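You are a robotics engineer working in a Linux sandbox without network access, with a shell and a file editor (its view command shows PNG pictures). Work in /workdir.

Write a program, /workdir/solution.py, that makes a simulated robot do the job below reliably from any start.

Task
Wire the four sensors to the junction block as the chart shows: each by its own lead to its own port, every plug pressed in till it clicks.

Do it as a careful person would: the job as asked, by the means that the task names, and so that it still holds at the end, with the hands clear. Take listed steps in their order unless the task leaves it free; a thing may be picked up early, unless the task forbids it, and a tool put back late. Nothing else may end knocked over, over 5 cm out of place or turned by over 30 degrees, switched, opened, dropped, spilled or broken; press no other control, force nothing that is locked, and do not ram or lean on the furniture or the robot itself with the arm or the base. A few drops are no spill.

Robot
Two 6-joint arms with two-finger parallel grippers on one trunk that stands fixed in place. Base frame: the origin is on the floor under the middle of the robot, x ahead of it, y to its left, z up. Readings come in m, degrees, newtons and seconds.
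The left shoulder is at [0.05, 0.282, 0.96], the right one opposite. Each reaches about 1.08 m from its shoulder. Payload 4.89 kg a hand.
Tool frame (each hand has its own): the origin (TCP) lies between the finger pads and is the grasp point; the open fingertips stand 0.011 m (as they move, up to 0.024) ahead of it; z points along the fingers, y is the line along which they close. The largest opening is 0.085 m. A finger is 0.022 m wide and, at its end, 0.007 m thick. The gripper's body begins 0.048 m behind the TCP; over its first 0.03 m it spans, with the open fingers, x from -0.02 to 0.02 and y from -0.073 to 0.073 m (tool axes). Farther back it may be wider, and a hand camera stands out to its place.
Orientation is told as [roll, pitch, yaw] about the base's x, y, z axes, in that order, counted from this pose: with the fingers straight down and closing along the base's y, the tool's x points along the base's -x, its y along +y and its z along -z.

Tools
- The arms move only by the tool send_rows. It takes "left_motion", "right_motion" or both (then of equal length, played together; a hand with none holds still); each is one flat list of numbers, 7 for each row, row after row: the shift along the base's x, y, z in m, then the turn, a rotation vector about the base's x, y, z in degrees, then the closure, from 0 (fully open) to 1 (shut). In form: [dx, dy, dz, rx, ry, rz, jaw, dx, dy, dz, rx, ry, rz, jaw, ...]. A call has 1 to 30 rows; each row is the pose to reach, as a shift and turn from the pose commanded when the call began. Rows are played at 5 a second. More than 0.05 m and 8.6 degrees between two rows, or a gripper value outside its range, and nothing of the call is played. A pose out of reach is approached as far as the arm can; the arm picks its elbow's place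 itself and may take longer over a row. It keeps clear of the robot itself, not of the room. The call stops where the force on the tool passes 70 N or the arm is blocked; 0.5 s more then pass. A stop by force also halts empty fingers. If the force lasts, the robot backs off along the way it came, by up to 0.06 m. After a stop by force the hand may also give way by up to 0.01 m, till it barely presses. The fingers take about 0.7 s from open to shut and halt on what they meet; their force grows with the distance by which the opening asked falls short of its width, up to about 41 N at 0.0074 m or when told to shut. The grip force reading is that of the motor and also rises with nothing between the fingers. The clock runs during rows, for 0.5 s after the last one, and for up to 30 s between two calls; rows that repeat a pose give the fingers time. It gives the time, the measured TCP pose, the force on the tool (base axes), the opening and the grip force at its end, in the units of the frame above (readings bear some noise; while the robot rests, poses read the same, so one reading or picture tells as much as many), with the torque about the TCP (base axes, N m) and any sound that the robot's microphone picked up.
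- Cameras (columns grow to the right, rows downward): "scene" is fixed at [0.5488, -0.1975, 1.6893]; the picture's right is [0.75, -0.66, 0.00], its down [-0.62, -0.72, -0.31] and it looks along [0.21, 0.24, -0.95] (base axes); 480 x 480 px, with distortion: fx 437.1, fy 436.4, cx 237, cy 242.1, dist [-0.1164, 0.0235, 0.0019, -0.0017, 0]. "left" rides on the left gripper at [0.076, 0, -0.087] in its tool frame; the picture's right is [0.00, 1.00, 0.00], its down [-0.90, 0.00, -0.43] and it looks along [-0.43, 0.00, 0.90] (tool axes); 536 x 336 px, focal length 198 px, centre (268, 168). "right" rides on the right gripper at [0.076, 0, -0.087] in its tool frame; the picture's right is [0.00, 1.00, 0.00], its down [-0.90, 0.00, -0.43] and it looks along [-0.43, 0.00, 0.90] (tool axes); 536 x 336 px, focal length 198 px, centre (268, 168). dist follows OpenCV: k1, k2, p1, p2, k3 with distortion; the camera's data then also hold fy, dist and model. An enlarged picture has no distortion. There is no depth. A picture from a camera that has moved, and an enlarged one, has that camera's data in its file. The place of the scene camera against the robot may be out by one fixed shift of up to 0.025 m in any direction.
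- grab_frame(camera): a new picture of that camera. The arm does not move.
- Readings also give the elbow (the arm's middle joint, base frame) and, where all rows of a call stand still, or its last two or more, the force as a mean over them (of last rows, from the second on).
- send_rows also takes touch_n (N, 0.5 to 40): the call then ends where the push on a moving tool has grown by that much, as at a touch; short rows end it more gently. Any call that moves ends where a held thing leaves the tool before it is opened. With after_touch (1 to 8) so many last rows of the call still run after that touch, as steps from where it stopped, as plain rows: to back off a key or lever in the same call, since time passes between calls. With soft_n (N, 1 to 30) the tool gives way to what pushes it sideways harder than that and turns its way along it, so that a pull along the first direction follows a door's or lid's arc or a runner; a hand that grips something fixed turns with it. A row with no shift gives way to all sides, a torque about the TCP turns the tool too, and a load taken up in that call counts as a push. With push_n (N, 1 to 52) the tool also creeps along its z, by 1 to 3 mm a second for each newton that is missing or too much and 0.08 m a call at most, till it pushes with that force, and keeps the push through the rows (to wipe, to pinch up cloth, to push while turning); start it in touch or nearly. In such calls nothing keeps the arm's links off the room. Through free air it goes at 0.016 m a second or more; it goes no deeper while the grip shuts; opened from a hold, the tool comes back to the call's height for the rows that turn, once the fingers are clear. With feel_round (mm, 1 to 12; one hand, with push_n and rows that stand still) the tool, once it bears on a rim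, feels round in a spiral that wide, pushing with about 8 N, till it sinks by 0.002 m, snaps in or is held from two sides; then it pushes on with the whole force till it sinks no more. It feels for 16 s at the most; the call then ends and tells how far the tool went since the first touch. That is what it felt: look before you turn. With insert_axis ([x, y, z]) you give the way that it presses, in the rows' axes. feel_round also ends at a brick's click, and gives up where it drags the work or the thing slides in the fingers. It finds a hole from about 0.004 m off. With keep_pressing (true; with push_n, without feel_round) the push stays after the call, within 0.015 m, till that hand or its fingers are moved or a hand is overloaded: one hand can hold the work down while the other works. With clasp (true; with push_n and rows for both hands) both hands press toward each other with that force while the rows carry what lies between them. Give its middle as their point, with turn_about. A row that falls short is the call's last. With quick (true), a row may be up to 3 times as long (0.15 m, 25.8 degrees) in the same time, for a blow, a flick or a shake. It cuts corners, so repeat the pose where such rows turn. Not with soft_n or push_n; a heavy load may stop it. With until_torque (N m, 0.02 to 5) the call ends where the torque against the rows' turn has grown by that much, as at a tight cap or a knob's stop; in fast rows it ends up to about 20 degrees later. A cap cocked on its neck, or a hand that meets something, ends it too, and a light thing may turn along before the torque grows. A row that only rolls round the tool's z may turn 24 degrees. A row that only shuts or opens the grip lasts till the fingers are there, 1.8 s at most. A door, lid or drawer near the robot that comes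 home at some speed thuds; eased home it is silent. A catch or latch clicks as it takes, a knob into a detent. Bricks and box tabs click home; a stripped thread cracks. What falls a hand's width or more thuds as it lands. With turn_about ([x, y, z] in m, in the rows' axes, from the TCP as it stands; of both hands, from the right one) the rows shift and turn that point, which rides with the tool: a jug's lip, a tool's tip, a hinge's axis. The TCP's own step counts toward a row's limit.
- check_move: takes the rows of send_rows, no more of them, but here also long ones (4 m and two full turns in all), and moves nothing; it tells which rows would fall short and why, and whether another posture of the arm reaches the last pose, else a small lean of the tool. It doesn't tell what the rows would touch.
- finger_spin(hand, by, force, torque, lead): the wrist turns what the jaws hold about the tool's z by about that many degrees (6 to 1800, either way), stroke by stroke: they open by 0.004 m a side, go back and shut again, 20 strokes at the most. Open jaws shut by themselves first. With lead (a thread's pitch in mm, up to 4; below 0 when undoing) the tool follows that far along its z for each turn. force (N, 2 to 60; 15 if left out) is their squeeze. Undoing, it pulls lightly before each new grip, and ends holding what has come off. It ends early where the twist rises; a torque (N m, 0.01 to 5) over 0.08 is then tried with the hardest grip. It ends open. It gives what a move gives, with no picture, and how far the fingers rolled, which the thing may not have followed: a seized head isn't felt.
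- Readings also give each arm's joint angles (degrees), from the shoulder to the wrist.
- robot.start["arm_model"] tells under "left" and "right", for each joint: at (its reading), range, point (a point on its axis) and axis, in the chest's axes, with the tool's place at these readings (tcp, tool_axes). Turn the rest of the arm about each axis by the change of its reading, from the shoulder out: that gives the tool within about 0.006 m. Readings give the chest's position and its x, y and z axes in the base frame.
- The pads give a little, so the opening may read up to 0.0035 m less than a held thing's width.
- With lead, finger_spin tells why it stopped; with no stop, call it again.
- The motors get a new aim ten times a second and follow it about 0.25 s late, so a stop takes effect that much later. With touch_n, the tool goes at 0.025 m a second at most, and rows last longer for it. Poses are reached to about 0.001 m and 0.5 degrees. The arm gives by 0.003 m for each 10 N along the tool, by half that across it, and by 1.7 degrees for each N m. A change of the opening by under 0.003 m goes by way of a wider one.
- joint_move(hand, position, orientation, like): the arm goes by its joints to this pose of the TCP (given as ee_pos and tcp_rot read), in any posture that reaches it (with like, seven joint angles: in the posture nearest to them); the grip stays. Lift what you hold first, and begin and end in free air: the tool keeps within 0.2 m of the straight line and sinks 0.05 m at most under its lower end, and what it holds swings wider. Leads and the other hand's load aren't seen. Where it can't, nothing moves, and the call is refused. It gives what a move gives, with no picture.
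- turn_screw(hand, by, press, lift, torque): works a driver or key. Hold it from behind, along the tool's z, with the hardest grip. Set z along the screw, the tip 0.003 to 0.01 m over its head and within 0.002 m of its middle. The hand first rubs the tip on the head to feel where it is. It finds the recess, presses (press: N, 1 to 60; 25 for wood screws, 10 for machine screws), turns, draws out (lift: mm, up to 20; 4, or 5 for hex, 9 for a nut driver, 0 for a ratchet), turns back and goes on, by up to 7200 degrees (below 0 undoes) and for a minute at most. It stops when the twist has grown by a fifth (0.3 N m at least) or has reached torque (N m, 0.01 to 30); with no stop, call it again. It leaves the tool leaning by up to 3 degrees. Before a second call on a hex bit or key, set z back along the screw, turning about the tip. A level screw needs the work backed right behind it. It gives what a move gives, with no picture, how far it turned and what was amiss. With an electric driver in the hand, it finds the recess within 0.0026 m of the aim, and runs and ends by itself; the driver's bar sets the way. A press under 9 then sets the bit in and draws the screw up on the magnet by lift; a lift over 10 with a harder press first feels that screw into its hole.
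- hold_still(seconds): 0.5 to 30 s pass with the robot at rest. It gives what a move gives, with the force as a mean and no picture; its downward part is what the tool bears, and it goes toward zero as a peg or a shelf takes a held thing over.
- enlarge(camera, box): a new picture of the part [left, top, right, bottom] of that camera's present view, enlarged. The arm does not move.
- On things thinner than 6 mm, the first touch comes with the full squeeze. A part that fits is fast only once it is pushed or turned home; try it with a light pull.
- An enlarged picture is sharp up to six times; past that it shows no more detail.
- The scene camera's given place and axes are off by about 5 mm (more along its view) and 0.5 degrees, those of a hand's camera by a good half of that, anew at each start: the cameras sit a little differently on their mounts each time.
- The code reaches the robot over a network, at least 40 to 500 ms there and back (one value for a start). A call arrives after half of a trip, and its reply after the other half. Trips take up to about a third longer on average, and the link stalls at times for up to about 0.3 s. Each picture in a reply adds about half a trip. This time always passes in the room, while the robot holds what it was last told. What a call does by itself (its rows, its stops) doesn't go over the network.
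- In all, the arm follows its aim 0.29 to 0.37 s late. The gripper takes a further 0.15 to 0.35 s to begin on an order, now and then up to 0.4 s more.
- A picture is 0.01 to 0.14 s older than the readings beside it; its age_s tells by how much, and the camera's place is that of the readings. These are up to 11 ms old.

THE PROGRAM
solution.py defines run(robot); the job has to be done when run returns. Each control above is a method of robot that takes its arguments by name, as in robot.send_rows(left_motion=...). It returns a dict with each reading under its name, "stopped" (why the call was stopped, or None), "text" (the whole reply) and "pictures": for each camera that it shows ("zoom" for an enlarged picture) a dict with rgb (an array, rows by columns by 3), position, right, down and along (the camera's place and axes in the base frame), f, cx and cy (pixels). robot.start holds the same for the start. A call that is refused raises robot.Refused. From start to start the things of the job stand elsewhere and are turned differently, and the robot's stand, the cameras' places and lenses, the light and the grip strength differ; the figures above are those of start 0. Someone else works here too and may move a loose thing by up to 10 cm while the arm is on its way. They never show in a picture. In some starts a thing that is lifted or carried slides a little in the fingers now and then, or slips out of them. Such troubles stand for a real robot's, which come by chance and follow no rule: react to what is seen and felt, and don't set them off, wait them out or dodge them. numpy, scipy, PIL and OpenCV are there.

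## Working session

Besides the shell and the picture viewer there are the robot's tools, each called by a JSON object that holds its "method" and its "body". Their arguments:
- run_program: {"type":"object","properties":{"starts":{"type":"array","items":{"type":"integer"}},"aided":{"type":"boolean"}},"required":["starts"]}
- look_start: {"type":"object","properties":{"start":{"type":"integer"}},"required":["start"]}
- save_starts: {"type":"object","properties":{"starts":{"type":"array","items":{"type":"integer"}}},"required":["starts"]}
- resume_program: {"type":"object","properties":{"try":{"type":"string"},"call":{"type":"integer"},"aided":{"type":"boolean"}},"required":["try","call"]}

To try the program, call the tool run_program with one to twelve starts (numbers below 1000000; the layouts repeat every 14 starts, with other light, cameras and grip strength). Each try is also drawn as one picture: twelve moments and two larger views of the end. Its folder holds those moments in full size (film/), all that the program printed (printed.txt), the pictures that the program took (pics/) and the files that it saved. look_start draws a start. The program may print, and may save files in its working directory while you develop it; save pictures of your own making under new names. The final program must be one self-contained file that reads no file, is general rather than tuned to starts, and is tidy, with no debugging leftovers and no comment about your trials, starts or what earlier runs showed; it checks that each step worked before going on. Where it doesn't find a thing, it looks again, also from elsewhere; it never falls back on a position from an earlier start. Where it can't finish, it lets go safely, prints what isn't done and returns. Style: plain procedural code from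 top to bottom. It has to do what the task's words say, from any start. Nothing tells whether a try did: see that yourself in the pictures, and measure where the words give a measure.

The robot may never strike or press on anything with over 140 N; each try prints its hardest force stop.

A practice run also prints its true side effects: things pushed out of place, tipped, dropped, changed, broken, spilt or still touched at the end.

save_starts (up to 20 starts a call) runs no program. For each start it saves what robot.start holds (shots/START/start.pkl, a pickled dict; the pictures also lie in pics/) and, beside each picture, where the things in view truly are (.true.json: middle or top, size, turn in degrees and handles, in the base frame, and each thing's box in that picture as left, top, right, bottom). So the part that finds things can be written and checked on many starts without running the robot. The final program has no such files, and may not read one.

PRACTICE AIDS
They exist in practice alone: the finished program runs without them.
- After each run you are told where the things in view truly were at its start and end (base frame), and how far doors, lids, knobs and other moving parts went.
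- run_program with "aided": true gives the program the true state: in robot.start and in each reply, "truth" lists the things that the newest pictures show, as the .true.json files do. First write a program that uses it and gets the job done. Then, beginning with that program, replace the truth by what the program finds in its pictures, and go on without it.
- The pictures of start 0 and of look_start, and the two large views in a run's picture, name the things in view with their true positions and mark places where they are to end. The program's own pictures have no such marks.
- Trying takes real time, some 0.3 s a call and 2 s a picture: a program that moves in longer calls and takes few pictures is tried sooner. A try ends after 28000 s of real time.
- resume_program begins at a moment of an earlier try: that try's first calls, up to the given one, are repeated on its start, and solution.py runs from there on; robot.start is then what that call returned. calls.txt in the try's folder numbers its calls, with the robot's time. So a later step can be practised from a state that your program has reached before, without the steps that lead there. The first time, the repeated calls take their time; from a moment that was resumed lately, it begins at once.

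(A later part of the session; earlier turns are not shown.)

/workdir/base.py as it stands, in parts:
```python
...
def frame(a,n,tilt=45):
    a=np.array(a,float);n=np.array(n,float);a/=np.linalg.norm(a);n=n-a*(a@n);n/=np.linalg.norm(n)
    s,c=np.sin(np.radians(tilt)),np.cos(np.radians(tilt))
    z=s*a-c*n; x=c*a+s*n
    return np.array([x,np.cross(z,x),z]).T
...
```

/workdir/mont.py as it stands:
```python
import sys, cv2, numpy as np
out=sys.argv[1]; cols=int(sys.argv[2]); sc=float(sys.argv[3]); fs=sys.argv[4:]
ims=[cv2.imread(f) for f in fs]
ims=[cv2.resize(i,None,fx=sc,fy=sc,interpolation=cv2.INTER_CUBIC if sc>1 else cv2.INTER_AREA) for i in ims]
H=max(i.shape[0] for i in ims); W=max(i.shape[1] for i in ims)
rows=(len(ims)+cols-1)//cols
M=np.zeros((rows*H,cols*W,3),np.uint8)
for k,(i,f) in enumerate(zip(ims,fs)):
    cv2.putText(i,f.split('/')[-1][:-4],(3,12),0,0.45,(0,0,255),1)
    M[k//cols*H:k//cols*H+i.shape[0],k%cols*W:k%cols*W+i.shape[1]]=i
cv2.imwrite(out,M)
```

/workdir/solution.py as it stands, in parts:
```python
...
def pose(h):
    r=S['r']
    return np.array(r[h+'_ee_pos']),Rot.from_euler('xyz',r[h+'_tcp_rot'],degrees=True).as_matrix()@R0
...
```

View /workdir/v/a.png

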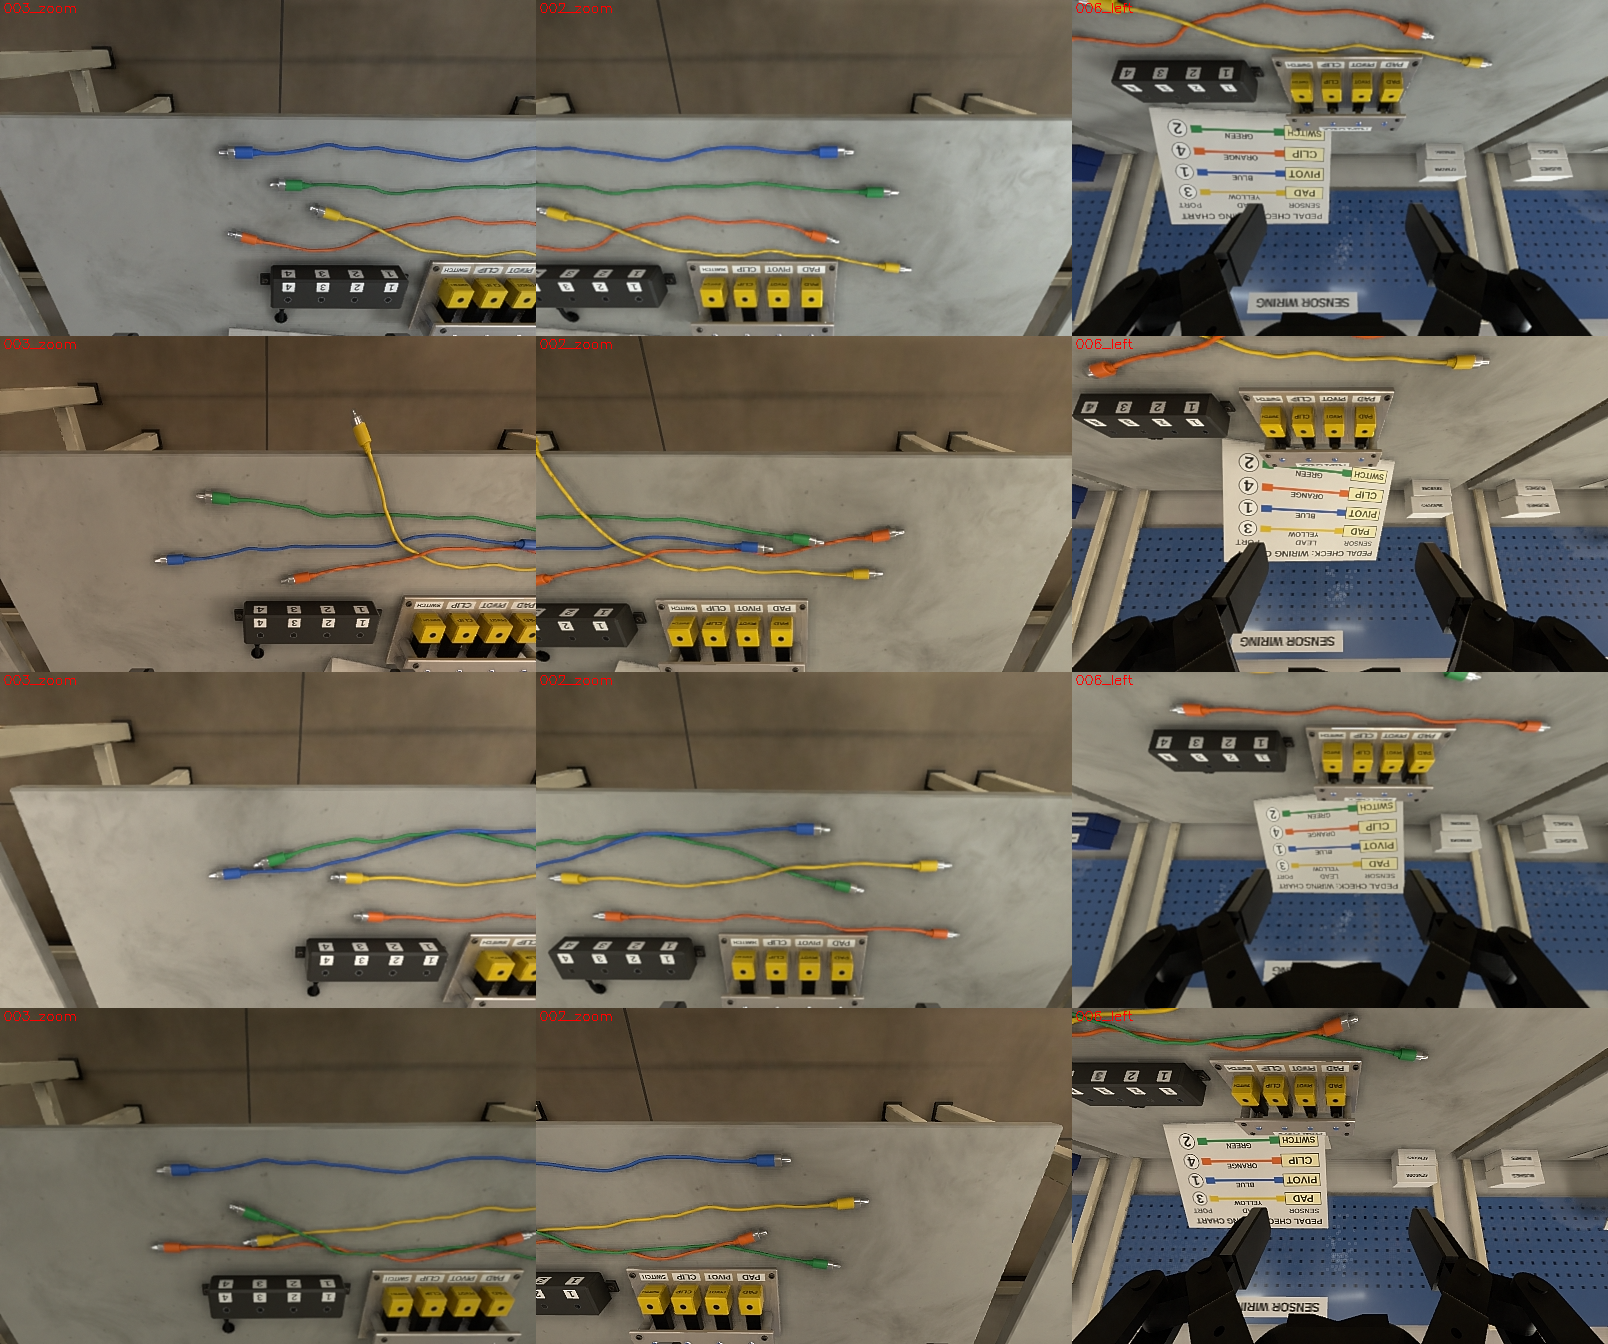

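```bash
cd /workdir; mkdir -p src; cat > src/10_cam.py <<'EOF'
# ---------------------------------------------------------------- pictures

def unit(v):
    v = np.asarray(v, float)
    return v / np.linalg.norm(v)


def heading(degrees):
    return np.array([np.cos(np.radians(degrees)), np.sin(np.radians(degrees)), 0.0])


def camera_pose(pic, mount):
    """Place and axes (right, down, along as columns) of a camera, given its mount's error."""
    axes = np.array([pic["right"], pic["down"], pic["along"]], float).T
    return pic["position"] + axes @ mount[:3], axes @ Rot.from_rotvec(mount[3:]).as_matrix()


def project(pic, points):
    """Pixels (column, row) of points in the base frame."""
    q = (np.asarray(points, float) - pic["eye"]) @ pic["axes"]
    xy = q[..., :2] / np.maximum(q[..., 2:], 1e-3)
    return pic["f"] * xy + [pic["cx"] - 0.5, pic["cy"] - 0.5]


def sight(pic, pixels):
    """Directions in the base frame in which these pixels look."""
    xy = (np.asarray(pixels, float) - [pic["cx"] - 0.5, pic["cy"] - 0.5]) / pic["f"]
    return np.concatenate([xy, np.ones_like(xy[..., :1])], -1) @ pic["axes"].T


def sample(image, pixels, outside=0.0):
    pixels = np.asarray(pixels, np.float32)
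    return cv2.remap(image, pixels[..., 0], pixels[..., 1], cv2.INTER_LINEAR,
                     borderMode=cv2.BORDER_CONSTANT, borderValue=(outside,) * 4)


def grid(corner, u, v, shape):
    """Points corner + i * u + j * v."""
    i, j = np.mgrid[:shape[0], :shape[1]]
    return np.asarray(corner, float) + i[..., None] * np.asarray(u) + j[..., None] * np.asarray(v)


def level_grid(low, high, z, step):
    shape = np.ceil((np.asarray(high[:2]) - low[:2]) / step).astype(int)
    return grid([low[0], low[1], z], [step, 0, 0], [0, step, 0], shape)


def tint(rgb, colour):
    """How clearly each pixel has the colour of that lead, from 0 to 1."""
    hsv = cv2.cvtColor(rgb, cv2.COLOR_RGB2HSV)
    hue, width = HUES[colour]
    off = np.abs((hsv[..., 0] - hue + 180) % 360 - 180)
    return (np.clip((width - off) / 4 + 0.5, 0, 1) * np.clip((hsv[..., 1] - 0.3) / 0.3, 0, 1)
            * np.clip((hsv[..., 2] - 0.03) / 0.05, 0, 1))


def peak(score):
    """Highest value of a 2-D array and its place, to a fraction of a cell."""
    i, j = np.unravel_index(np.argmax(score), score.shape)
    place = np.array([i, j], float)
    for k, line in enumerate((score[:, j], score[i])):
        n = int(place[k])
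        if 0 < n < len(line) - 1:
            a, b, c = line[n - 1:n + 2]
            place[k] += 0.5 * (a - c) / min(a - 2 * b + c, -1e-9)
    return float(score[i, j]), place


def contrast(*parts):
    """Filter that adds up the weighted means over some regions."""
    return sum(weight * region / region.sum() for weight, region in parts).astype(np.float32)


def correlate(image, kernel):
    return cv2.filter2D(image, -1, kernel, borderType=cv2.BORDER_CONSTANT)
EOF
cat > src/00_head.py <<'EOF'
import cv2
import numpy as np
from scipy import ndimage
from scipy.optimize import least_squares, linear_sum_assignment
from scipy.spatial.transform import Rotation as Rot

HANDS = ("left", "right")
SIDE = {"left": 1, "right": -1}
UP = np.array([0.0, 0.0, 1.0])
HUES = {"yellow": (48, 15), "orange": (16, 15), "green": (135, 40), "blue": (218, 30)}
PITCH = 0.052
EOF
cat > dev.py <<'EOF'
import glob, json, pickle, sys, time
exec(''.join(open(f).read()+'\n' for f in sorted(glob.glob('/workdir/src/*.py'))))
np.set_printoptions(precision=4,suppress=True,linewidth=170)
def load(p,gain=None,mount=None):
    p=p[:-4] if p.endswith('.png') else p
    d=json.load(open(p+'.json')); d={k:(np.array(v) if isinstance(v,list) else v) for k,v in d.items()}
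    rgb=cv2.imread(p+'.png')[:,:,::-1].astype(np.float32)/255
    d['rgb']=rgb*(np.ones(3,np.float32) if gain is None else gain)
    d['eye'],d['axes']=camera_pose(d,np.zeros(6) if mount is None else mount)
    return d
def save(f,rgb):
    cv2.imwrite(f,(np.clip(rgb,0,1)*255).astype(np.uint8)[...,::-1] if rgb.ndim==3 else (np.clip(rgb,0,1)*255).astype(np.uint8))
EOF
python3 - <<'EOF'
from dev import *
for i in range(12):
    T=json.load(open(f'shots/{i}/pics/000_scene.true.json'))['things']
    for n,sg in (('002',1),('003',-1)):
        p=load(f'runs/008_start{i}/pics/{n}_zoom')
        G=level_grid([0.66,p['eye'][1]-0.15],[0.8,p['eye'][1]+0.15],0.74,0.004)
        tab=np.median(sample(p['rgb'],project(p,G)).reshape(-1,3),0)
        rgb=p['rgb']*(tab.mean()/tab).astype(np.float32)
        s=''
        for t in T:
            if 'plug' in t['name'] and t['centre'][1]*sg>-0.02:
                c=np.array(t['centre'])-[0,0.005*sg,0]
                G=level_grid(c-[0.004,0.006,0],c+[0.004,0.006,0],c[2],0.001)
                v=np.median(sample(rgb,project(p,G)).reshape(-1,3),0)
                h=cv2.cvtColor(v[None,None].astype(np.float32),cv2.COLOR_RGB2HSV)[0,0]
                s+=f" {t['name'][0]} {h[0]:3.0f} {h[1]:.2f} {h[2]:.2f} |"
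        fl=np.median(rgb[10:40].reshape(-1,3),0); h=cv2.cvtColor(fl[None,None].astype(np.float32),cv2.COLOR_RGB2HSV)[0,0]
        print(i,tab.round(2),s,'floor',h.round(2))
EOF
```

```text
0 [0.49 0.47 0.42]  y  50 0.79 0.70 | b 222 0.71 0.69 | o  20 0.73 0.71 | g 142 0.56 0.49 | floor [33.8   0.22  0.31]
0 [0.49 0.48 0.44]  y  49 0.77 0.63 | b 223 0.68 0.62 | o  18 0.72 0.73 | g 139 0.56 0.45 | floor [34.93  0.27  0.28]
1 [0.54 0.48 0.43]  y  52 0.71 0.78 | b 221 0.72 0.64 | o  20 0.72 0.77 | g 139 0.57 0.52 | floor [31.96  0.23  0.32]
1 [0.56 0.53 0.49]  y  51 0.77 0.80 | b 221 0.71 0.68 | o  21 0.74 0.80 | g 140 0.60 0.51 | floor [32.95  0.26  0.33]
2 [0.5  0.5  0.46]  y  49 0.80 0.73 | b 221 0.73 0.64 | o  18 0.72 0.72 | g 138 0.54 0.45 | floor [31.09  0.25  0.34]
2 [0.45 0.44 0.42]  y  48 0.78 0.61 | b 222 0.70 0.54 | o  20 0.76 0.69 | g 140 0.60 0.44 | floor [31.27  0.27  0.27]
3 [0.54 0.54 0.51]  y  49 0.75 0.83 | b 222 0.69 0.70 | o  19 0.74 0.84 | g 140 0.58 0.51 | floor [32.52  0.26  0.34]
3 [0.49 0.5  0.48]  y  48 0.75 0.76 | b 221 0.72 0.62 | o  19 0.75 0.77 | g 140 0.59 0.48 | floor [32.93  0.28  0.3 ]
4 [0.53 0.49 0.45]  y  50 0.81 0.67 | b 222 0.67 0.61 | o  20 0.77 0.63 | g 138 0.54 0.44 | floor [36.    0.29  0.27]
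4 [0.59 0.55 0.49]  y  51 0.78 0.79 | b 222 0.70 0.72 | o  22 0.76 0.80 | g 142 0.53 0.55 | floor [32.74  0.24  0.28]
5 [0.54 0.5  0.42]  y  49 0.80 0.69 | b 222 0.73 0.65 | o  21 0.78 0.66 | g 139 0.57 0.49 | floor [32.41  0.25  0.35]
5 [0.53 0.47 0.4 ]  y  50 0.79 0.67 | b 222 0.69 0.61 | o  22 0.81 0.68 | g 138 0.61 0.47 | floor [32.32  0.29  0.3 ]
6 [0.57 0.58 0.54]  y  50 0.75 0.84 | b 222 0.67 0.81 | o  19 0.66 0.90 | g 142 0.55 0.60 | floor [31.1   0.23  0.37]
6 [0.61 0.61 0.57]  y  50 0.75 0.82 | b 222 0.68 0.73 | o  19 0.70 0.79 | g 138 0.56 0.58 | floor [33.55  0.24  0.33]
7 [0.52 0.5  0.44]  y  50 0.70 0.81 | b 222 0.70 0.64 | o  18 0.65 0.79 | g 138 0.54 0.50 | floor [32.18  0.23  0.35]
7 [0.61 0.58 0.53]  y  50 0.74 0.86 | b 222 0.68 0.70 | o  20 0.71 0.83 | g 139 0.57 0.56 | floor [33.75  0.26  0.37]
8 [0.47 0.43 0.37]  y  49 0.85 0.67 | b 221 0.75 0.55 | o  21 0.82 0.67 | g 140 0.63 0.42 | floor [34.01  0.27  0.31]
8 [0.43 0.41 0.36]  y  48 0.81 0.61 | b 222 0.70 0.50 | o  19 0.76 0.58 | g 137 0.55 0.37 | floor [32.98  0.3   0.26]
9 [0.55 0.56 0.53]  y  50 0.77 0.82 | b 221 0.69 0.73 | o  21 0.78 0.80 | g 140 0.62 0.54 | floor [32.61  0.26  0.33]
9 [0.62 0.63 0.6 ]  y  52 0.65 0.93 | y  50 0.73 0.84 | b 222 0.68 0.81 | o  20 0.73 0.85 | g 143 0.59 0.62 | floor [34.07  0.22  0.36]
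10 [0.5  0.49 0.47]  y  49 0.78 0.77 | b 222 0.69 0.70 | o  21 0.79 0.74 | g 141 0.61 0.49 | floor [33.56  0.25  0.34]
10 [0.45 0.44 0.43]  y  51 0.77 0.67 | b 222 0.59 0.67 | b 222 0.66 0.59 | o  20 0.73 0.70 | g 141 0.59 0.45 | floor [34.6   0.25  0.28]
11 [0.48 0.51 0.49]  y  49 0.82 0.83 | b 221 0.69 0.66 | o  21 0.81 0.78 | g 141 0.64 0.51 | floor [34.14  0.24  0.36]
11 [0.42 0.42 0.4 ]  y  49 0.80 0.68 | b 221 0.73 0.59 | o  20 0.78 0.67 | g 141 0.61 0.46 | floor [36.39  0.24  0.29]
```

```bash
cd /workdir; sed -i 's/^HUES = .*/HUES = {"yellow": (50, 14), "orange": (19, 15), "green": (138, 40), "blue": (222, 30)}/' src/00_head.py; cat > src/20_fix.py <<'EOF'
# ---------------------------------------------------------------- sensors and junction block
# A fixture is {"middle", "yaw"}: the middle of its four sockets and the direction of its back.

def sockets(fixture):
    """The four sockets of a fixture, from left to right."""
    return fixture["middle"] + np.outer([1.5, 0.5, -0.5, -1.5], PITCH * heading(fixture["yaw"] + 90))


def fixture_filter(kind, yaw, step):
    """Pattern of a fixture seen from above: four holes in yellow, or four white labels on black."""
    n = int(0.11 / step)
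    q = grid([-n * step, -n * step, 0], [step, 0, 0], [0, step, 0], (2 * n + 1, 2 * n + 1))
    back, across = q @ heading(yaw), np.abs(q @ heading(yaw + 90))
    beside = np.minimum(np.abs(across - 0.5 * PITCH), np.abs(across - 1.5 * PITCH))
    if kind == "sensors":
        r = np.hypot(back, beside)
        return contrast((1.0, (r > 0.007) & (r < 0.014)), (-0.7, r < 0.004),
                        (-0.3, (back > 0.022) & (back < 0.03) & (beside < 0.008)))
    r = np.maximum(np.abs(back + LABEL_OFFSET), beside)
    body = (np.abs(back + 0.008) < 0.024) & (across < 1.9 * PITCH)
    return contrast((1.4, r < 0.008), (-1.4, body & (r > 0.012)))


def fixture_feature(kind, rgb):
    if kind == "sensors":
        return tint(rgb, "yellow")
    return np.clip((rgb.min(-1) - 0.25) / 0.3, 0, 1)


def spot_fixture(kind, pic):
    """Rough place of a fixture in one picture, with the score of the match."""
    step, best = 0.002, (0.0, None)
    feature = fixture_feature(kind, pic["rgb"])
    filters = {yaw: fixture_filter(kind, yaw, step) for yaw in range(-44, 45, 2)}
    for z in np.arange(*SOCKET_HEIGHTS, 0.012):
        points = level_grid(WORK_LOW, WORK_HIGH, z, step)
        top = sample(feature, project(pic, points), outside=0.3)
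        for yaw, kernel in filters.items():
            score, place = peak(correlate(top, kernel))
            if score > best[0]:
                best = score, {"middle": points[0, 0] + [*(place * step), 0], "yaw": float(yaw)}
    return best


def see_sockets(kind, fixture, pic, reach):
    """Pixels of the rims of a fixture's sockets in a near picture, as {socket: pixel}."""
    step, n = 0.00025, int((reach + 0.009) / 0.00025)
    r = np.hypot(*np.mgrid[-32:33, -32:33]) * step
    if kind == "sensors":
        feature = tint(pic["rgb"], "yellow")
        kernel = contrast((1, (r > 0.0055) & (r < 0.0068)), (-1, (r > 0.0035) & (r < 0.0052)))
    else:
        feature = np.log(pic["rgb"].mean(-1) + 0.05)
        rim = np.abs(r - 0.0051)
        kernel = contrast((2, rim < 0.0004), (-2, (rim > 0.0008) & (rim < 0.0016)))
    found = {}
    for k, socket in enumerate(sockets(fixture)):
        corner = socket - [n * step, n * step, 0]
        pixels = project(pic, grid(corner, [step, 0, 0], [0, step, 0], (2 * n + 1, 2 * n + 1)))
        if pixels.min() < 0 or np.any(pixels.max((0, 1)) > np.array(feature.shape[::-1]) - 1):
            continue
        score, place = peak(correlate(sample(feature, pixels), kernel)[32:-32, 32:-32])
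        if score > (0.5 if kind == "sensors" else 0.15):
            found[k] = project(pic, corner + [*((place + 32) * step), 0])
    return found


def adjust(fixture, views, mount):
    """Fit a fixture's place and the error of the camera's mount to the rims seen in several views."""
    def misses(x):
        points = sockets({"middle": x[:3], "yaw": x[3]})
        rows = []
        for pic, found in views:
            eye, axes = camera_pose(pic, x[4:])
            pixels = project(dict(pic, eye=eye, axes=axes), points)
            rows += [(pixels[k] - pixel) / 0.4 for k, pixel in found.items()]
        return np.concatenate(rows + [x[4:7] / 0.004, x[7:] / 0.008])

    fit = least_squares(misses, [*fixture["middle"], fixture["yaw"], *mount], loss="soft_l1",
                        x_scale=[0.001] * 3 + [0.3] + [0.001] * 3 + [0.003] * 3)
    pixel_error = 0.4 * np.median(np.abs(fit.fun[:-6]))
    return {"middle": fit.x[:3], "yaw": fit.x[3]}, fit.x[4:], pixel_error
EOF
cat >> src/00_head.py <<'EOF'
LABEL_OFFSET = 0.024
SOCKET_HEIGHTS = (0.74, 0.84)
WORK_LOW, WORK_HIGH = np.array([0.5, -0.75]), np.array([1.1, 0.75])
EOF
cat >> dev.py <<'EOF'
def wb(p):
    G=level_grid([0.66,p['eye'][1]-0.15],[0.8,p['eye'][1]+0.15],0.74,0.004)
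    tab=np.median(sample(p['rgb'],project(p,G)).reshape(-1,3),0)
    g=(0.5/tab).astype(np.float32); p['rgb']=p['rgb']*g
    return g
EOF
python3 - <<'EOF'
from dev import *
for i in range(12):
    s=''
    t=time.time()
    for n,kind in (('002','sensors'),('003','block')):
        p=load(f'runs/008_start{i}/pics/{n}_zoom'); wb(p)
        sc,f=spot_fixture(kind,p)
        s+=f"{kind} {sc:.2f} {f['middle']} {f['yaw']}  "
    print(i,s,round(time.time()-t,1))
EOF
```

```text
Still running in the background as job /tmp/bash_jobs.1000/f602d0aaf740 (pid 1741).
```

```bash
cat /tmp/bash_jobs.1000/f602d0aaf740/stdout; kill -- -$(cat /tmp/bash_jobs.1000/f602d0aaf740/pid); cd /workdir; python3 - <<'EOF'
from dev import *
p=load('runs/008_start0/pics/002_zoom'); wb(p)
t=time.time(); pts=level_grid(WORK_LOW,WORK_HIGH,0.788,0.002); top=sample(fixture_feature('sensors',p['rgb']),project(p,pts)); print(time.time()-t,top.dtype)
k=fixture_filter('sensors',0,0.002)
t=time.time(); correlate(top,k); print(time.time()-t,k.shape)
t=time.time(); cv2.matchTemplate(top,k,cv2.TM_CCORR); print(time.time()-t)
EOF
```

```text
0.05380535125732422 float32
0.0391085147857666 (111, 111)
0.013629436492919922
```

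```bash
cd /workdir; python3 - <<'EOF'
s=open('src/20_fix.py').read()
a=s.index('def fixture_filter'); b=s.index('def see_sockets')
s=s[:a]+'''def spot_fixture(kind, pic):
    """Rough place of a fixture in one picture, with the score of the match.

    The sensors show as a row of four holes in yellow, the block as four white labels on black.
    """
    step, best = 0.002, (0.0, None)
    back, across = np.mgrid[-16:17, -16:17] * step
    r = np.hypot(back, across)
    if kind == "sensors":
        feature, offset = tint(pic["rgb"], "yellow"), 0.0
        kernel = contrast((1, (r > 0.007) & (r < 0.014)), (-1, r < 0.004))
    else:
        feature, offset = np.clip((pic["rgb"].min(-1) - 0.2) / 0.25, 0, 1), LABEL_OFFSET
        kernel = contrast((1.2, r < 0.009), (-2.5, (r > 0.014) & (r < 0.03) & (back > 0.004)))
    for z in np.arange(*SOCKET_HEIGHTS, 0.008):
        points = level_grid(WORK_LOW, WORK_HIGH, z, step)
        one = np.maximum(correlate(sample(feature, project(pic, points), outside=0.5), kernel), 0)
        for yaw in range(-44, 45, 2):
            marks = sockets({"middle": -offset * heading(yaw), "yaw": yaw})
            shifts = np.round(marks[:, :2] / step).astype(int)
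            score, place = peak(sum(np.roll(one, -shift, (0, 1)) for shift in shifts) / 4)
            if score > best[0]:
                best = score, {"middle": points[0, 0] + [*(place * step), 0], "yaw": float(yaw)}
    return best


'''+s[b:]
open('src/20_fix.py','w').write(s)
EOF
export OMP_NUM_THREADS=1 OPENBLAS_NUM_THREADS=1; timeout 300 python3 -u - <<'EOF'
from dev import *
for i in range(12):
    s=''
    t=time.time()
    for n,kind in (('002','sensors'),('003','block')):
        p=load(f'runs/008_start{i}/pics/{n}_zoom'); wb(p)
        sc,f=spot_fixture(kind,p)
        s+=f"{kind} {sc:.2f} {f['middle']} {f['yaw']}  "
    print(i,s,round(time.time()-t,1))
EOF
```

```text
0 sensors 0.49 [0.8385 0.1118 0.772 ] 2.0  block 1.14 [ 0.8402 -0.1356  0.788 ] 0.0   4.9
1 sensors 0.52 [0.8462 0.1061 0.764 ] 4.0  block 0.96 [ 0.8381 -0.1365  0.78  ] 0.0   5.3
2 sensors 0.57 [0.893  0.0558 0.78  ] 4.0  block 1.12 [ 0.8884 -0.186   0.788 ] 0.0   5.0
3 sensors 0.51 [0.8919 0.108  0.78  ] 4.0  block 1.05 [ 0.8863 -0.1377  0.788 ] 0.0   4.8
4 sensors 0.54 [0.838  0.0909 0.788 ] 0.0  block 0.98 [ 0.8398 -0.1834  0.78  ] 0.0   4.9
5 sensors 0.57 [0.8889 0.06   0.788 ] 4.0  block 0.98 [ 0.8898 -0.1834  0.78  ] 0.0   5.0
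6 sensors 0.45 [0.8335 0.2107 0.772 ] -4.0  block 1.16 [ 0.8421 -0.0878  0.772 ] 0.0   4.9
7 sensors 0.45 [0.8706 0.1593 0.788 ] 10.0  block 1.14 [ 0.8829 -0.0861  0.796 ] 0.0   5.0
8 sensors 0.66 [0.8825 0.0366 0.788 ] 0.0  block 1.13 [ 0.889  -0.2354  0.788 ] 0.0   5.1
9 sensors 0.53 [0.8475 0.0144 0.78  ] 4.0  block 1.05 [ 0.838  -0.2864  0.788 ] 0.0   5.0
10 sensors 0.58 [0.8358 0.0158 0.788 ] 4.0  block 1.15 [ 0.8433 -0.2839  0.772 ] 0.0   4.6
11 sensors 0.56 [0.838  0.0637 0.788 ] 8.0  block 0.93 [ 0.8377 -0.2353  0.788 ] 0.0   4.3
```

```bash
cd /workdir; python3 - <<'EOF'
s=open('src/20_fix.py').read()
s=s.replace("kernel = contrast((1, (r > 0.007) & (r < 0.014)), (-1, r < 0.004))","""gaps = (np.abs(across) > 0.021) & (back > 0.005) & (back < 0.016)
        behind = (np.abs(across) < 0.014) & (back > 0.019) & (back < 0.027)
        kernel = contrast((1.1, (r > 0.006) & (r < 0.016)), (-0.5, gaps), (-0.8, behind))""")
s=s.replace("a row of four holes in yellow","a row of four yellow squares").replace("range(-44, 45, 2)","range(-30, 31, 2)").replace("SOCKET_HEIGHTS, 0.008","SOCKET_HEIGHTS, 0.012")
open('src/20_fix.py','w').write(s)
EOF
export OMP_NUM_THREADS=1 OPENBLAS_NUM_THREADS=1; timeout 300 python3 -u - <<'EOF'
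from dev import *
for i in range(12):
    s=''
    t=time.time()
    for n,kind in (('002','sensors'),('003','block')):
        p=load(f'runs/008_start{i}/pics/{n}_zoom'); wb(p)
        sc,f=spot_fixture(kind,p)
        s+=f"{kind} {sc:.2f} {f['middle']} {f['yaw']}  "
    print(i,s,round(time.time()-t,1))
EOF
```

```text
0 sensors 1.09 [0.8441 0.1366 0.776 ] 0.0  block 1.14 [ 0.8402 -0.1356  0.788 ] 0.0   3.3
1 sensors 1.08 [0.8433 0.1338 0.776 ] 0.0  block 0.94 [ 0.8404 -0.1355  0.776 ] 0.0   2.9
2 sensors 1.08 [0.9014 0.0789 0.776 ] 0.0  block 1.12 [ 0.8884 -0.186   0.788 ] 0.0   3.0
3 sensors 1.09 [0.8914 0.1344 0.788 ] 0.0  block 1.05 [ 0.8863 -0.1377  0.788 ] 0.0   3.1
4 sensors 1.04 [0.8401 0.092  0.788 ] 0.0  block 0.97 [ 0.8346 -0.1845  0.788 ] 0.0   3.2
5 sensors 1.05 [0.892 0.084 0.788] 0.0  block 0.97 [ 0.8838 -0.1847  0.788 ] 0.0   2.9
6 sensors 1.09 [0.8419 0.1867 0.776 ] 0.0  block 1.16 [ 0.8397 -0.0893  0.776 ] 0.0   3.2
7 sensors 1.09 [0.8863 0.1829 0.788 ] 0.0  block 1.13 [ 0.8801 -0.0877  0.8   ] 0.0   2.8
8 sensors 1.04 [0.8831 0.038  0.788 ] 0.0  block 1.13 [ 0.889  -0.2354  0.788 ] 0.0   2.8
9 sensors 1.03 [ 0.8451 -0.0144  0.776 ] 0.0  block 1.05 [ 0.838  -0.2864  0.788 ] 0.0   3.0
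10 sensors 1.05 [ 0.8341 -0.0117  0.788 ] 0.0  block 1.14 [ 0.8405 -0.2835  0.776 ] 0.0   3.0
11 sensors 1.05 [0.84   0.0365 0.788 ] 0.0  block 0.93 [ 0.8377 -0.2353  0.788 ] 0.0   2.5
```

```bash
cd /workdir; cat > src/30_move.py <<'EOF'
# ---------------------------------------------------------------- moving and looking

def attitude(yaw, pitch, roll=0.0):
    """Tool axes (as columns) for angles as the robot reads them."""
    return Rot.from_euler("xyz", [roll, pitch, yaw], degrees=True).as_matrix() @ DOWN_AXES


def angles(axes):
    return Rot.from_matrix(axes @ DOWN_AXES).as_euler("xyz", degrees=True)[::-1]


def tool_pose(job, hand):
    reading = job["reading"]
    return np.array(reading[hand + "_ee_pos"]), attitude(*reading[hand + "_tcp_rot"][::-1])


def line(start, goal, pace):
    """Poses from one to another, a row apart; yaw and pitch change evenly."""
    a, b = angles(start[1]), angles(goal[1])
    turn = np.linalg.norm(b - a) + 0.5 * abs(b[2] - a[2])
    n = int(max(np.linalg.norm(goal[0] - start[0]) / 0.04, turn / 7.5) / pace) + 1
    return [(start[0] + (goal[0] - start[0]) * k / n, attitude(*(a + (b - a) * k / n)))
            for k in range(1, n + 1)]


def as_rows(start, poses, opening):
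    jaw = float(np.clip(1 - opening / 0.085, 0, 1))
    return [float(x) for p, axes in poses for x in
            [*(p - start[0]), *Rot.from_matrix(axes @ start[1].T).as_rotvec(degrees=True), jaw]]


def send(job, rows, **options):
    reply = job["robot"].send_rows(**{hand + "_motion": rows[hand] for hand in rows}, **options)
    job["reading"] = reply
    return reply


def travel(job, goals, pace=1.0, **options):
    """Take one hand or both through their lists of poses. Tells whether nothing stopped them."""
    starts = {hand: tool_pose(job, hand) for hand in goals}
    paths = {hand: [] for hand in goals}
    for hand, poses in goals.items():
        for start, goal in zip([starts[hand]] + poses, poses):
            paths[hand] += line(start, goal, pace)
    length = max(map(len, paths.values())) + 1
    paths = {hand: path + path[-1:] * (length - len(path)) for hand, path in paths.items()}
    for first in range(0, length, 22):
        rows = {hand: as_rows(starts[hand], path[first:first + 22], job["opening"][hand])
                for hand, path in paths.items()}
        reply = send(job, rows, **options)
        if reply["stopped"] or "out of reach" in reply["text"]:
            return False
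        starts = {hand: path[first:first + 22][-1] for hand, path in paths.items()}
    return True


def shift(job, hand, by, rows=1, rest=0, **options):
    """Shift a hand from where it was last told to be."""
    poses = [(np.asarray(by, float) * min(k, rows) / rows, DOWN_AXES) for k in range(1, rows + rest + 1)]
    return send(job, {hand: as_rows((np.zeros(3), DOWN_AXES), poses, job["opening"][hand])}, **options)


def photo(job, hand, box=None):
    """A hand camera's picture or an enlarged part of it, with grey made neutral and its true pose."""
    if box is None:
        pic = job["robot"].grab_frame(camera=hand)["pictures"][hand]
    else:
        pic = job["robot"].enlarge(camera=hand, box=[int(x) for x in box])["pictures"]["zoom"]
    eye, axes = camera_pose(pic, job["mount"][hand])
    rgb = pic["rgb"].astype(np.float32) / 255 * job["gain"][hand]
    return dict(pic, rgb=rgb, eye=eye, axes=axes)


def viewpoint(target, yaw, pitch, distance):
    """Tool pose that shows a point in the middle of VIEW_BOX from this distance."""
    axes = attitude(yaw, pitch)
    return target - axes @ (CAMERA_PLACE + distance * VIEW_RAY), axes
EOF
cat >> src/00_head.py <<'EOF'
DOWN_AXES = np.diag([-1.0, 1.0, -1.0])
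CAMERA_PLACE = np.array([0.076, 0.0, -0.087])
VIEW_RAY = np.array([-0.206, 0.0, 0.979])
VIEW_BOX = (134, 36, 402, 204)
WIDE_BOX = (108, 0, 428, 200)
EOF
cat > src/40_survey.py <<'EOF'
# ---------------------------------------------------------------- first look at the bench

def home(hand, y=0.22):
    return np.array([0.66, SIDE[hand] * y, 1.12]), attitude(0, -15)


def balance(job, hand):
    """Set a camera's colour gains so that the bench top is a neutral grey."""
    job["gain"][hand] = np.ones(3, np.float32)
    pic = photo(job, hand, WIDE_BOX)
    pixels = pic["rgb"][130:250].reshape(-1, 3)
    bright = pixels[pixels.min(1) > np.percentile(pixels.min(1), 50)]
    job["gain"][hand] = (0.52 / np.median(bright, 0)).astype(np.float32)
    return dict(pic, rgb=pic["rgb"] * job["gain"][hand])


def measure_fixture(job, hand, kind, fixture):
    """Look at a fixture from several sides: gives its exact place and calibrates the hand's camera."""
    pics = []
    for yaw, pitch, distance in ((0, -20, 0.2), (40, -22, 0.22), (0, -45, 0.2), (-40, -22, 0.22)):
        travel(job, {hand: [viewpoint(fixture["middle"], yaw, pitch, distance)]})
        pics.append(photo(job, hand, VIEW_BOX))
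    mount = np.zeros(6)
    for reach in (0.016, 0.004, 0.002):
        views = []
        for pic in pics:
            eye, axes = camera_pose(pic, mount)
            views.append((pic, see_sockets(kind, fixture, dict(pic, eye=eye, axes=axes), reach)))
        seen = sum(len(found) for _, found in views)
        if seen < 6:
            return None
        fixture, mount, pixel_error = adjust(fixture, views, mount)
    print(kind, seen, pixel_error, fixture, mount)
    job["mount"][hand] = mount
    return fixture


def new_job(robot):
    return {"robot": robot, "reading": robot.start, "opening": {hand: 0.085 for hand in HANDS},
            "mount": {hand: np.zeros(6) for hand in HANDS}, "gain": {}}
EOF
cat > e5.py <<'EOF'
np.set_printoptions(precision=4,suppress=True,linewidth=170)
def run(robot):
    job=new_job(robot)
    travel(job,{h:[home(h)] for h in HANDS})
    fx={}
    for h,kind in zip(HANDS,('sensors','block')):
        sc,fx[kind]=spot_fixture(kind,balance(job,h))
    travel(job,{'right':[home('right',0.42)]})
    fx['sensors']=measure_fixture(job,'left','sensors',fx['sensors'])
    travel(job,{'left':[home('left',0.42)]})
    fx['block']=measure_fixture(job,'right','block',fx['block'])
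    travel(job,{'right':[home('right',0.3)]})
    import pickle
    pickle.dump({k:v for k,v in job.items() if k not in('robot','reading')}|{'fx':fx},open('job.pkl','wb'))
    if abs(robot.start['left_ee_pos'][0]-0.6455)<0.0003:
        job['opening']['right']=0.025
        travel(job,{'right':[(np.array([0.6,-0.12,0.95]),attitude(90,0))],'left':[(np.array([0.6,0.12,1.0]),attitude(-90,-70))]})
        photo(job,'left'); print(tool_pose(job,'right'))
        travel(job,{'right':[(np.array([0.6,-0.12,0.95]),attitude(0,0))]})
        photo(job,'left'); print(tool_pose(job,'right'))
EOF
sed -i 's/attitude(-90,-70)/attitude(-90,-60)/; s/\[0.6,0.12,1.0\]/[0.6,0.06,0.98]/' e5.py
cat src/*.py e5.py > solution.py
```

```text
(no output)
```

{"method": "run_program", "body": {"starts": [0,8,13]}}

```text
start 0: the program ran to its end; ended at 51 s after 26 calls; force stops 0; side effects: none; picture: runs/009_start0/film.png
truly, at the start (base frame, m): yellow lead middle [0.736, -0.018, 0.744]; yellow plug middle [0.722, 0.242, 0.747], turned 54.0 degrees; yellow plug middle [0.726, -0.277, 0.747], turned 50.0 degrees; blue lead middle [0.625, -0.013, 0.743]; blue plug middle [0.629, 0.247, 0.747], turned 55.0 degrees; blue plug middle [0.622, -0.273, 0.747], turned 35.0 degrees; orange lead middle [0.708, 0.07, 0.745]; orange plug middle [0.745, 0.326, 0.747], turned -1.0 degrees; orange plug middle [0.633, -0.179, 0.748], turned -180.0 degrees; green lead middle [0.681, 0.011, 0.744]; green plug middle [0.693, 0.269, 0.747], turned 172.0 degrees; green plug middle [0.705, -0.248, 0.747], turned 8.0 degrees
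truly, at the end (base frame, m): yellow lead middle [0.736, -0.018, 0.744]; yellow plug middle [0.722, 0.242, 0.747], turned 54.0 degrees; yellow plug middle [0.726, -0.277, 0.747], turned 50.0 degrees; blue lead middle [0.625, -0.013, 0.743]; blue plug middle [0.629, 0.247, 0.747], turned 55.0 degrees; blue plug middle [0.622, -0.273, 0.747], turned 35.0 degrees; orange lead middle [0.708, 0.07, 0.745]; orange plug middle [0.745, 0.326, 0.747], turned -1.0 degrees; orange plug middle [0.633, -0.179, 0.748], turned -180.0 degrees; green lead middle [0.681, 0.011, 0.744]; green plug middle [0.693, 0.269, 0.747], turned 172.0 degrees; green plug middle [0.705, -0.248, 0.747], turned 8.0 degrees
sensors 16 0.09860721074637979 {'middle': array([0.835 , 0.134 , 0.7881]), 'yaw': np.float64(0.2711236739254113)} [-0.0043  0.0009 -0.0067 -0.0002  0.0071 -0.0037]
block 16 0.07466267100292612 {'middle': array([ 0.8358, -0.136 ,  0.7891]), 'yaw': np.float64(-0.1506759732393575)} [ 0.0017 -0.0024  0.0008  0.0008 -0.0042  0.0027]
(array([ 0.6013, -0.1215,  0.9505]), array([[-0.0017, -1.    , -0.0018],
       [-1.    ,  0.0018, -0.0035],
       [ 0.0035,  0.0017, -1.    ]]))
(array([ 0.5985, -0.1206,  0.9491]), array([[-1.    ,  0.0017, -0.0035],
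       [ 0.0017,  1.    ,  0.    ],
       [ 0.0035,  0.    , -1.    ]]))

start 8: the program ran to its end; ended at 44 s after 22 calls; force stops 0; side effects: none; picture: runs/009_start8/film.png
truly, at the start (base frame, m): yellow lead middle [0.756, 0.001, 0.743]; yellow plug middle [0.732, 0.26, 0.747], turned 58.0 degrees; yellow plug middle [0.787, -0.258, 0.747], turned 83.0 degrees; blue lead middle [0.679, -0.107, 0.743]; blue plug middle [0.675, 0.153, 0.747], turned 56.0 degrees; blue plug middle [0.684, -0.366, 0.747], turned 37.0 degrees; orange lead middle [0.806, -0.137, 0.743]; orange plug middle [0.785, 0.117, 0.748], turned -126.0 degrees; orange plug middle [0.797, -0.397, 0.747], turned 45.0 degrees; green lead middle [0.802, -0.029, 0.745]; green plug middle [0.831, 0.227, 0.747], turned 38.0 degrees; green plug middle [0.743, -0.276, 0.748], turned -114.0 degrees
truly, at the end (base frame, m): yellow lead middle [0.756, 0.001, 0.743]; yellow plug middle [0.732, 0.26, 0.747], turned 58.0 degrees; yellow plug middle [0.787, -0.258, 0.747], turned 83.0 degrees; blue lead middle [0.679, -0.107, 0.743]; blue plug middle [0.675, 0.153, 0.747], turned 56.0 degrees; blue plug middle [0.684, -0.366, 0.747], turned 37.0 degrees; orange lead middle [0.806, -0.137, 0.743]; orange plug middle [0.785, 0.117, 0.748], turned -126.0 degrees; orange plug middle [0.797, -0.397, 0.747], turned 45.0 degrees; green lead middle [0.802, -0.029, 0.745]; green plug middle [0.831, 0.227, 0.747], turned 38.0 degrees; green plug middle [0.743, -0.276, 0.748], turned -114.0 degrees
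sensors 15 0.1361344714794086 {'middle': array([0.8849, 0.0349, 0.7885]), 'yaw': np.float64(0.28950644970528117)} [-0.0009 -0.0009  0.0012 -0.0076  0.0022 -0.0047]
block 16 0.06963207010868189 {'middle': array([ 0.8837, -0.2355,  0.7898]), 'yaw': np.float64(-0.08677346249582764)} [ 0.0006 -0.0008  0.0029  0.0044 -0.002   0.006 ]

start 13: the program ran to its end; ended at 35 s after 22 calls; force stops 0; side effects: none; picture: runs/009_start13/film.png
truly, at the start (base frame, m): yellow lead middle [0.799, 0.033, 0.745]; yellow plug middle [0.76, 0.284, 0.747], turned 25.0 degrees; yellow plug middle [0.773, -0.225, 0.747], turned 175.0 degrees; blue lead middle [0.683, 0.108, 0.743]; blue plug middle [0.678, 0.368, 0.747], turned 56.0 degrees; blue plug middle [0.688, -0.152, 0.747], turned 37.0 degrees; orange lead middle [0.819, 0.06, 0.743]; orange plug middle [0.815, 0.32, 0.747], turned 43.0 degrees; orange plug middle [0.832, -0.199, 0.747], turned 54.0 degrees; green lead middle [0.79, -0.049, 0.743]; green plug middle [0.741, 0.206, 0.747], turned 54.0 degrees; green plug middle [0.835, -0.304, 0.747], turned 57.0 degrees
truly, at the end (base frame, m): yellow lead middle [0.799, 0.033, 0.745]; yellow plug middle [0.76, 0.284, 0.747], turned 25.0 degrees; yellow plug middle [0.773, -0.225, 0.747], turned 175.0 degrees; blue lead middle [0.683, 0.108, 0.743]; blue plug middle [0.678, 0.368, 0.747], turned 56.0 degrees; blue plug middle [0.688, -0.152, 0.747], turned 37.0 degrees; orange lead middle [0.819, 0.06, 0.743]; orange plug middle [0.815, 0.32, 0.747], turned 43.0 degrees; orange plug middle [0.832, -0.199, 0.747], turned 54.0 degrees; green lead middle [0.79, -0.049, 0.743]; green plug middle [0.741, 0.206, 0.747], turned 54.0 degrees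; green plug middle [0.835, -0.304, 0.747], turned 57.0 degrees
sensors 16 0.06869687542237557 {'middle': array([0.8849, 0.1843, 0.788 ]), 'yaw': np.float64(-0.1723626774691651)} [-0.0013 -0.0006  0.0069  0.0021 -0.0009  0.0008]
block 16 0.10243474878558345 {'middle': array([ 0.8859, -0.0865,  0.7893]), 'yaw': np.float64(0.020802546217101373)} [-0.0018  0.0009 -0.0017 -0.0009  0.0049 -0.0021]
```

```bash
cd /workdir; P=runs/009_start0/pics; ls $P/*.png | xargs -n1 basename | tr '\n' ' '; python3 mont.py v/a.png 4 0.7 $(ls $P/*zoom.png | tail -n 8); python3 mont.py v/b.png 2 1.5 $(ls $P/*left.png | tail -n 2)
cat > t1.py <<'EOF'
from dev import *
for st,tr in ((0,([0.835,0.135],[0.835,-0.135])),(8,([0.885,0.035],[0.885,-0.235])),(13,([0.885,0.185],[0.885,-0.085]))):
    J=pickle.load(open(f'runs/009_start{st}/job.pkl','rb'))
    fs=sorted(glob.glob(f'runs/009_start{st}/pics/*zoom.png'))[2:]
    for k,(h,kind) in enumerate(zip(HANDS,('sensors','block'))):
        pics=[load(f,J['gain'][h],J['mount'][h]) for f in fs[4*k:4*k+4]]
        fx=J['fx'][kind]
        views=[(p,see_sockets(kind,fx,p,0.002)) for p in pics]
        print(st,kind,' | '.join(' '.join('%5.2f,%5.2f'%tuple(project(p,sockets(fx))[i]-u) for i,u in f.items()) for p,f in views))
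        def misses(x):
            pts=sockets({'middle':np.array([*tr[k],x[0]]),'yaw':0}); rows=[]
            for p,f in views:
                e,a=camera_pose(p,x[1:]); px=project(dict(p,eye=e,axes=a),pts); rows+=[px[i]-u for i,u in f.items()]
            return np.concatenate(rows)
        r=least_squares(misses,[0.788,0,0,0,0,0,0],x_scale=0.001)
        print('   true-fixed',r.x,np.median(np.abs(r.fun)))
EOF
python3 t1.py
```

```text
000_left.png 000_right.png 000_scene.png 002_zoom.png 003_zoom.png 007_zoom.png 010_zoom.png 012_zoom.png 015_zoom.png 019_zoom.png 021_zoom.png 024_zoom.png 026_zoom.png 030_left.png 033_left.png 0 sensors -0.15, 0.03 -0.08, 0.06 -0.05, 0.16 -0.11, 0.29 |  0.28,-0.01  0.19, 0.07  0.27, 0.01  0.13,-0.06 | -0.40, 0.04 -0.26,-0.04 -0.11,-0.02 -0.11,-0.09 |  0.21,-0.24  0.13,-0.15  0.05,-0.05  0.08, 0.02
   true-fixed [ 0.7882 -0.0032  0.0013 -0.0066  0.0014  0.0056 -0.0011] 0.17001413719798109
0 block  0.52, 0.01  0.50,-0.05  0.55,-0.06  0.54,-0.06 |  0.02, 0.03 -0.08, 0.02 -0.17, 0.03 -0.23,-0.07 | -0.17,-0.01 -0.13,-0.06 -0.09, 0.02 -0.11, 0.01 | -0.18, 0.16 -0.09, 0.03 -0.07, 0.03 -0.09,-0.06
   true-fixed [ 0.7885  0.002  -0.0051  0.0004 -0.0078 -0.0007  0.0007] 0.558346366425539
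8 sensors  0.02,-0.49  0.10,-0.43  0.10,-0.31 -0.03,-0.08 |  0.07,-0.03  0.18, 0.09  0.12, 0.32 -0.12, 0.37 | -0.27, 0.15 -0.24, 0.05 -0.11,-0.15 -0.19,-0.17 |  0.24, 0.25  0.21, 0.15  0.06, 0.06
   true-fixed [ 0.7885 -0.0002 -0.001   0.0013 -0.0084 -0.0015 -0.002 ] 0.1383282987411576
8 block  0.26, 0.07  0.26, 0.05  0.23, 0.09  0.24, 0.12 |  0.04, 0.08 -0.01,-0.04 -0.07,-0.03 -0.10,-0.19 | -0.20, 0.03 -0.09, 0.00 -0.06, 0.04 -0.09,-0.03 | -0.20, 0.03 -0.09,-0.06  0.00,-0.11 -0.01,-0.07
   true-fixed [ 0.7906  0.0009  0.0028  0.0035  0.0159 -0.0008  0.0047] 0.4564455785295962
13 sensors  0.21, 0.07  0.11,-0.02  0.10,-0.08  0.20,-0.07 | -0.07,-0.05 -0.06,-0.09 -0.08,-0.04 -0.03, 0.08 | -0.00,-0.01 -0.09, 0.00 -0.07,-0.00  0.02, 0.04 |  0.04, 0.01 -0.09, 0.06 -0.13, 0.09 -0.07, 0.00
   true-fixed [ 0.7881 -0.0013 -0.0002  0.0069  0.0033  0.0031 -0.0013] 0.29086192378093756
13 block  0.00,-0.26  0.02,-0.20 -0.05,-0.13 -0.21,-0.10 |  0.06,-0.03  0.13, 0.09  0.10, 0.22  0.00, 0.28 | -0.15, 0.02 -0.08,-0.05 -0.16,-0.03 -0.17,-0.03 |  0.17, 0.19  0.14, 0.06  0.11, 0.00  0.14,-0.05
   true-fixed [ 0.7887 -0.0008 -0.0016 -0.002  -0.0087  0.0071 -0.0022] 0.5524700593964411
```

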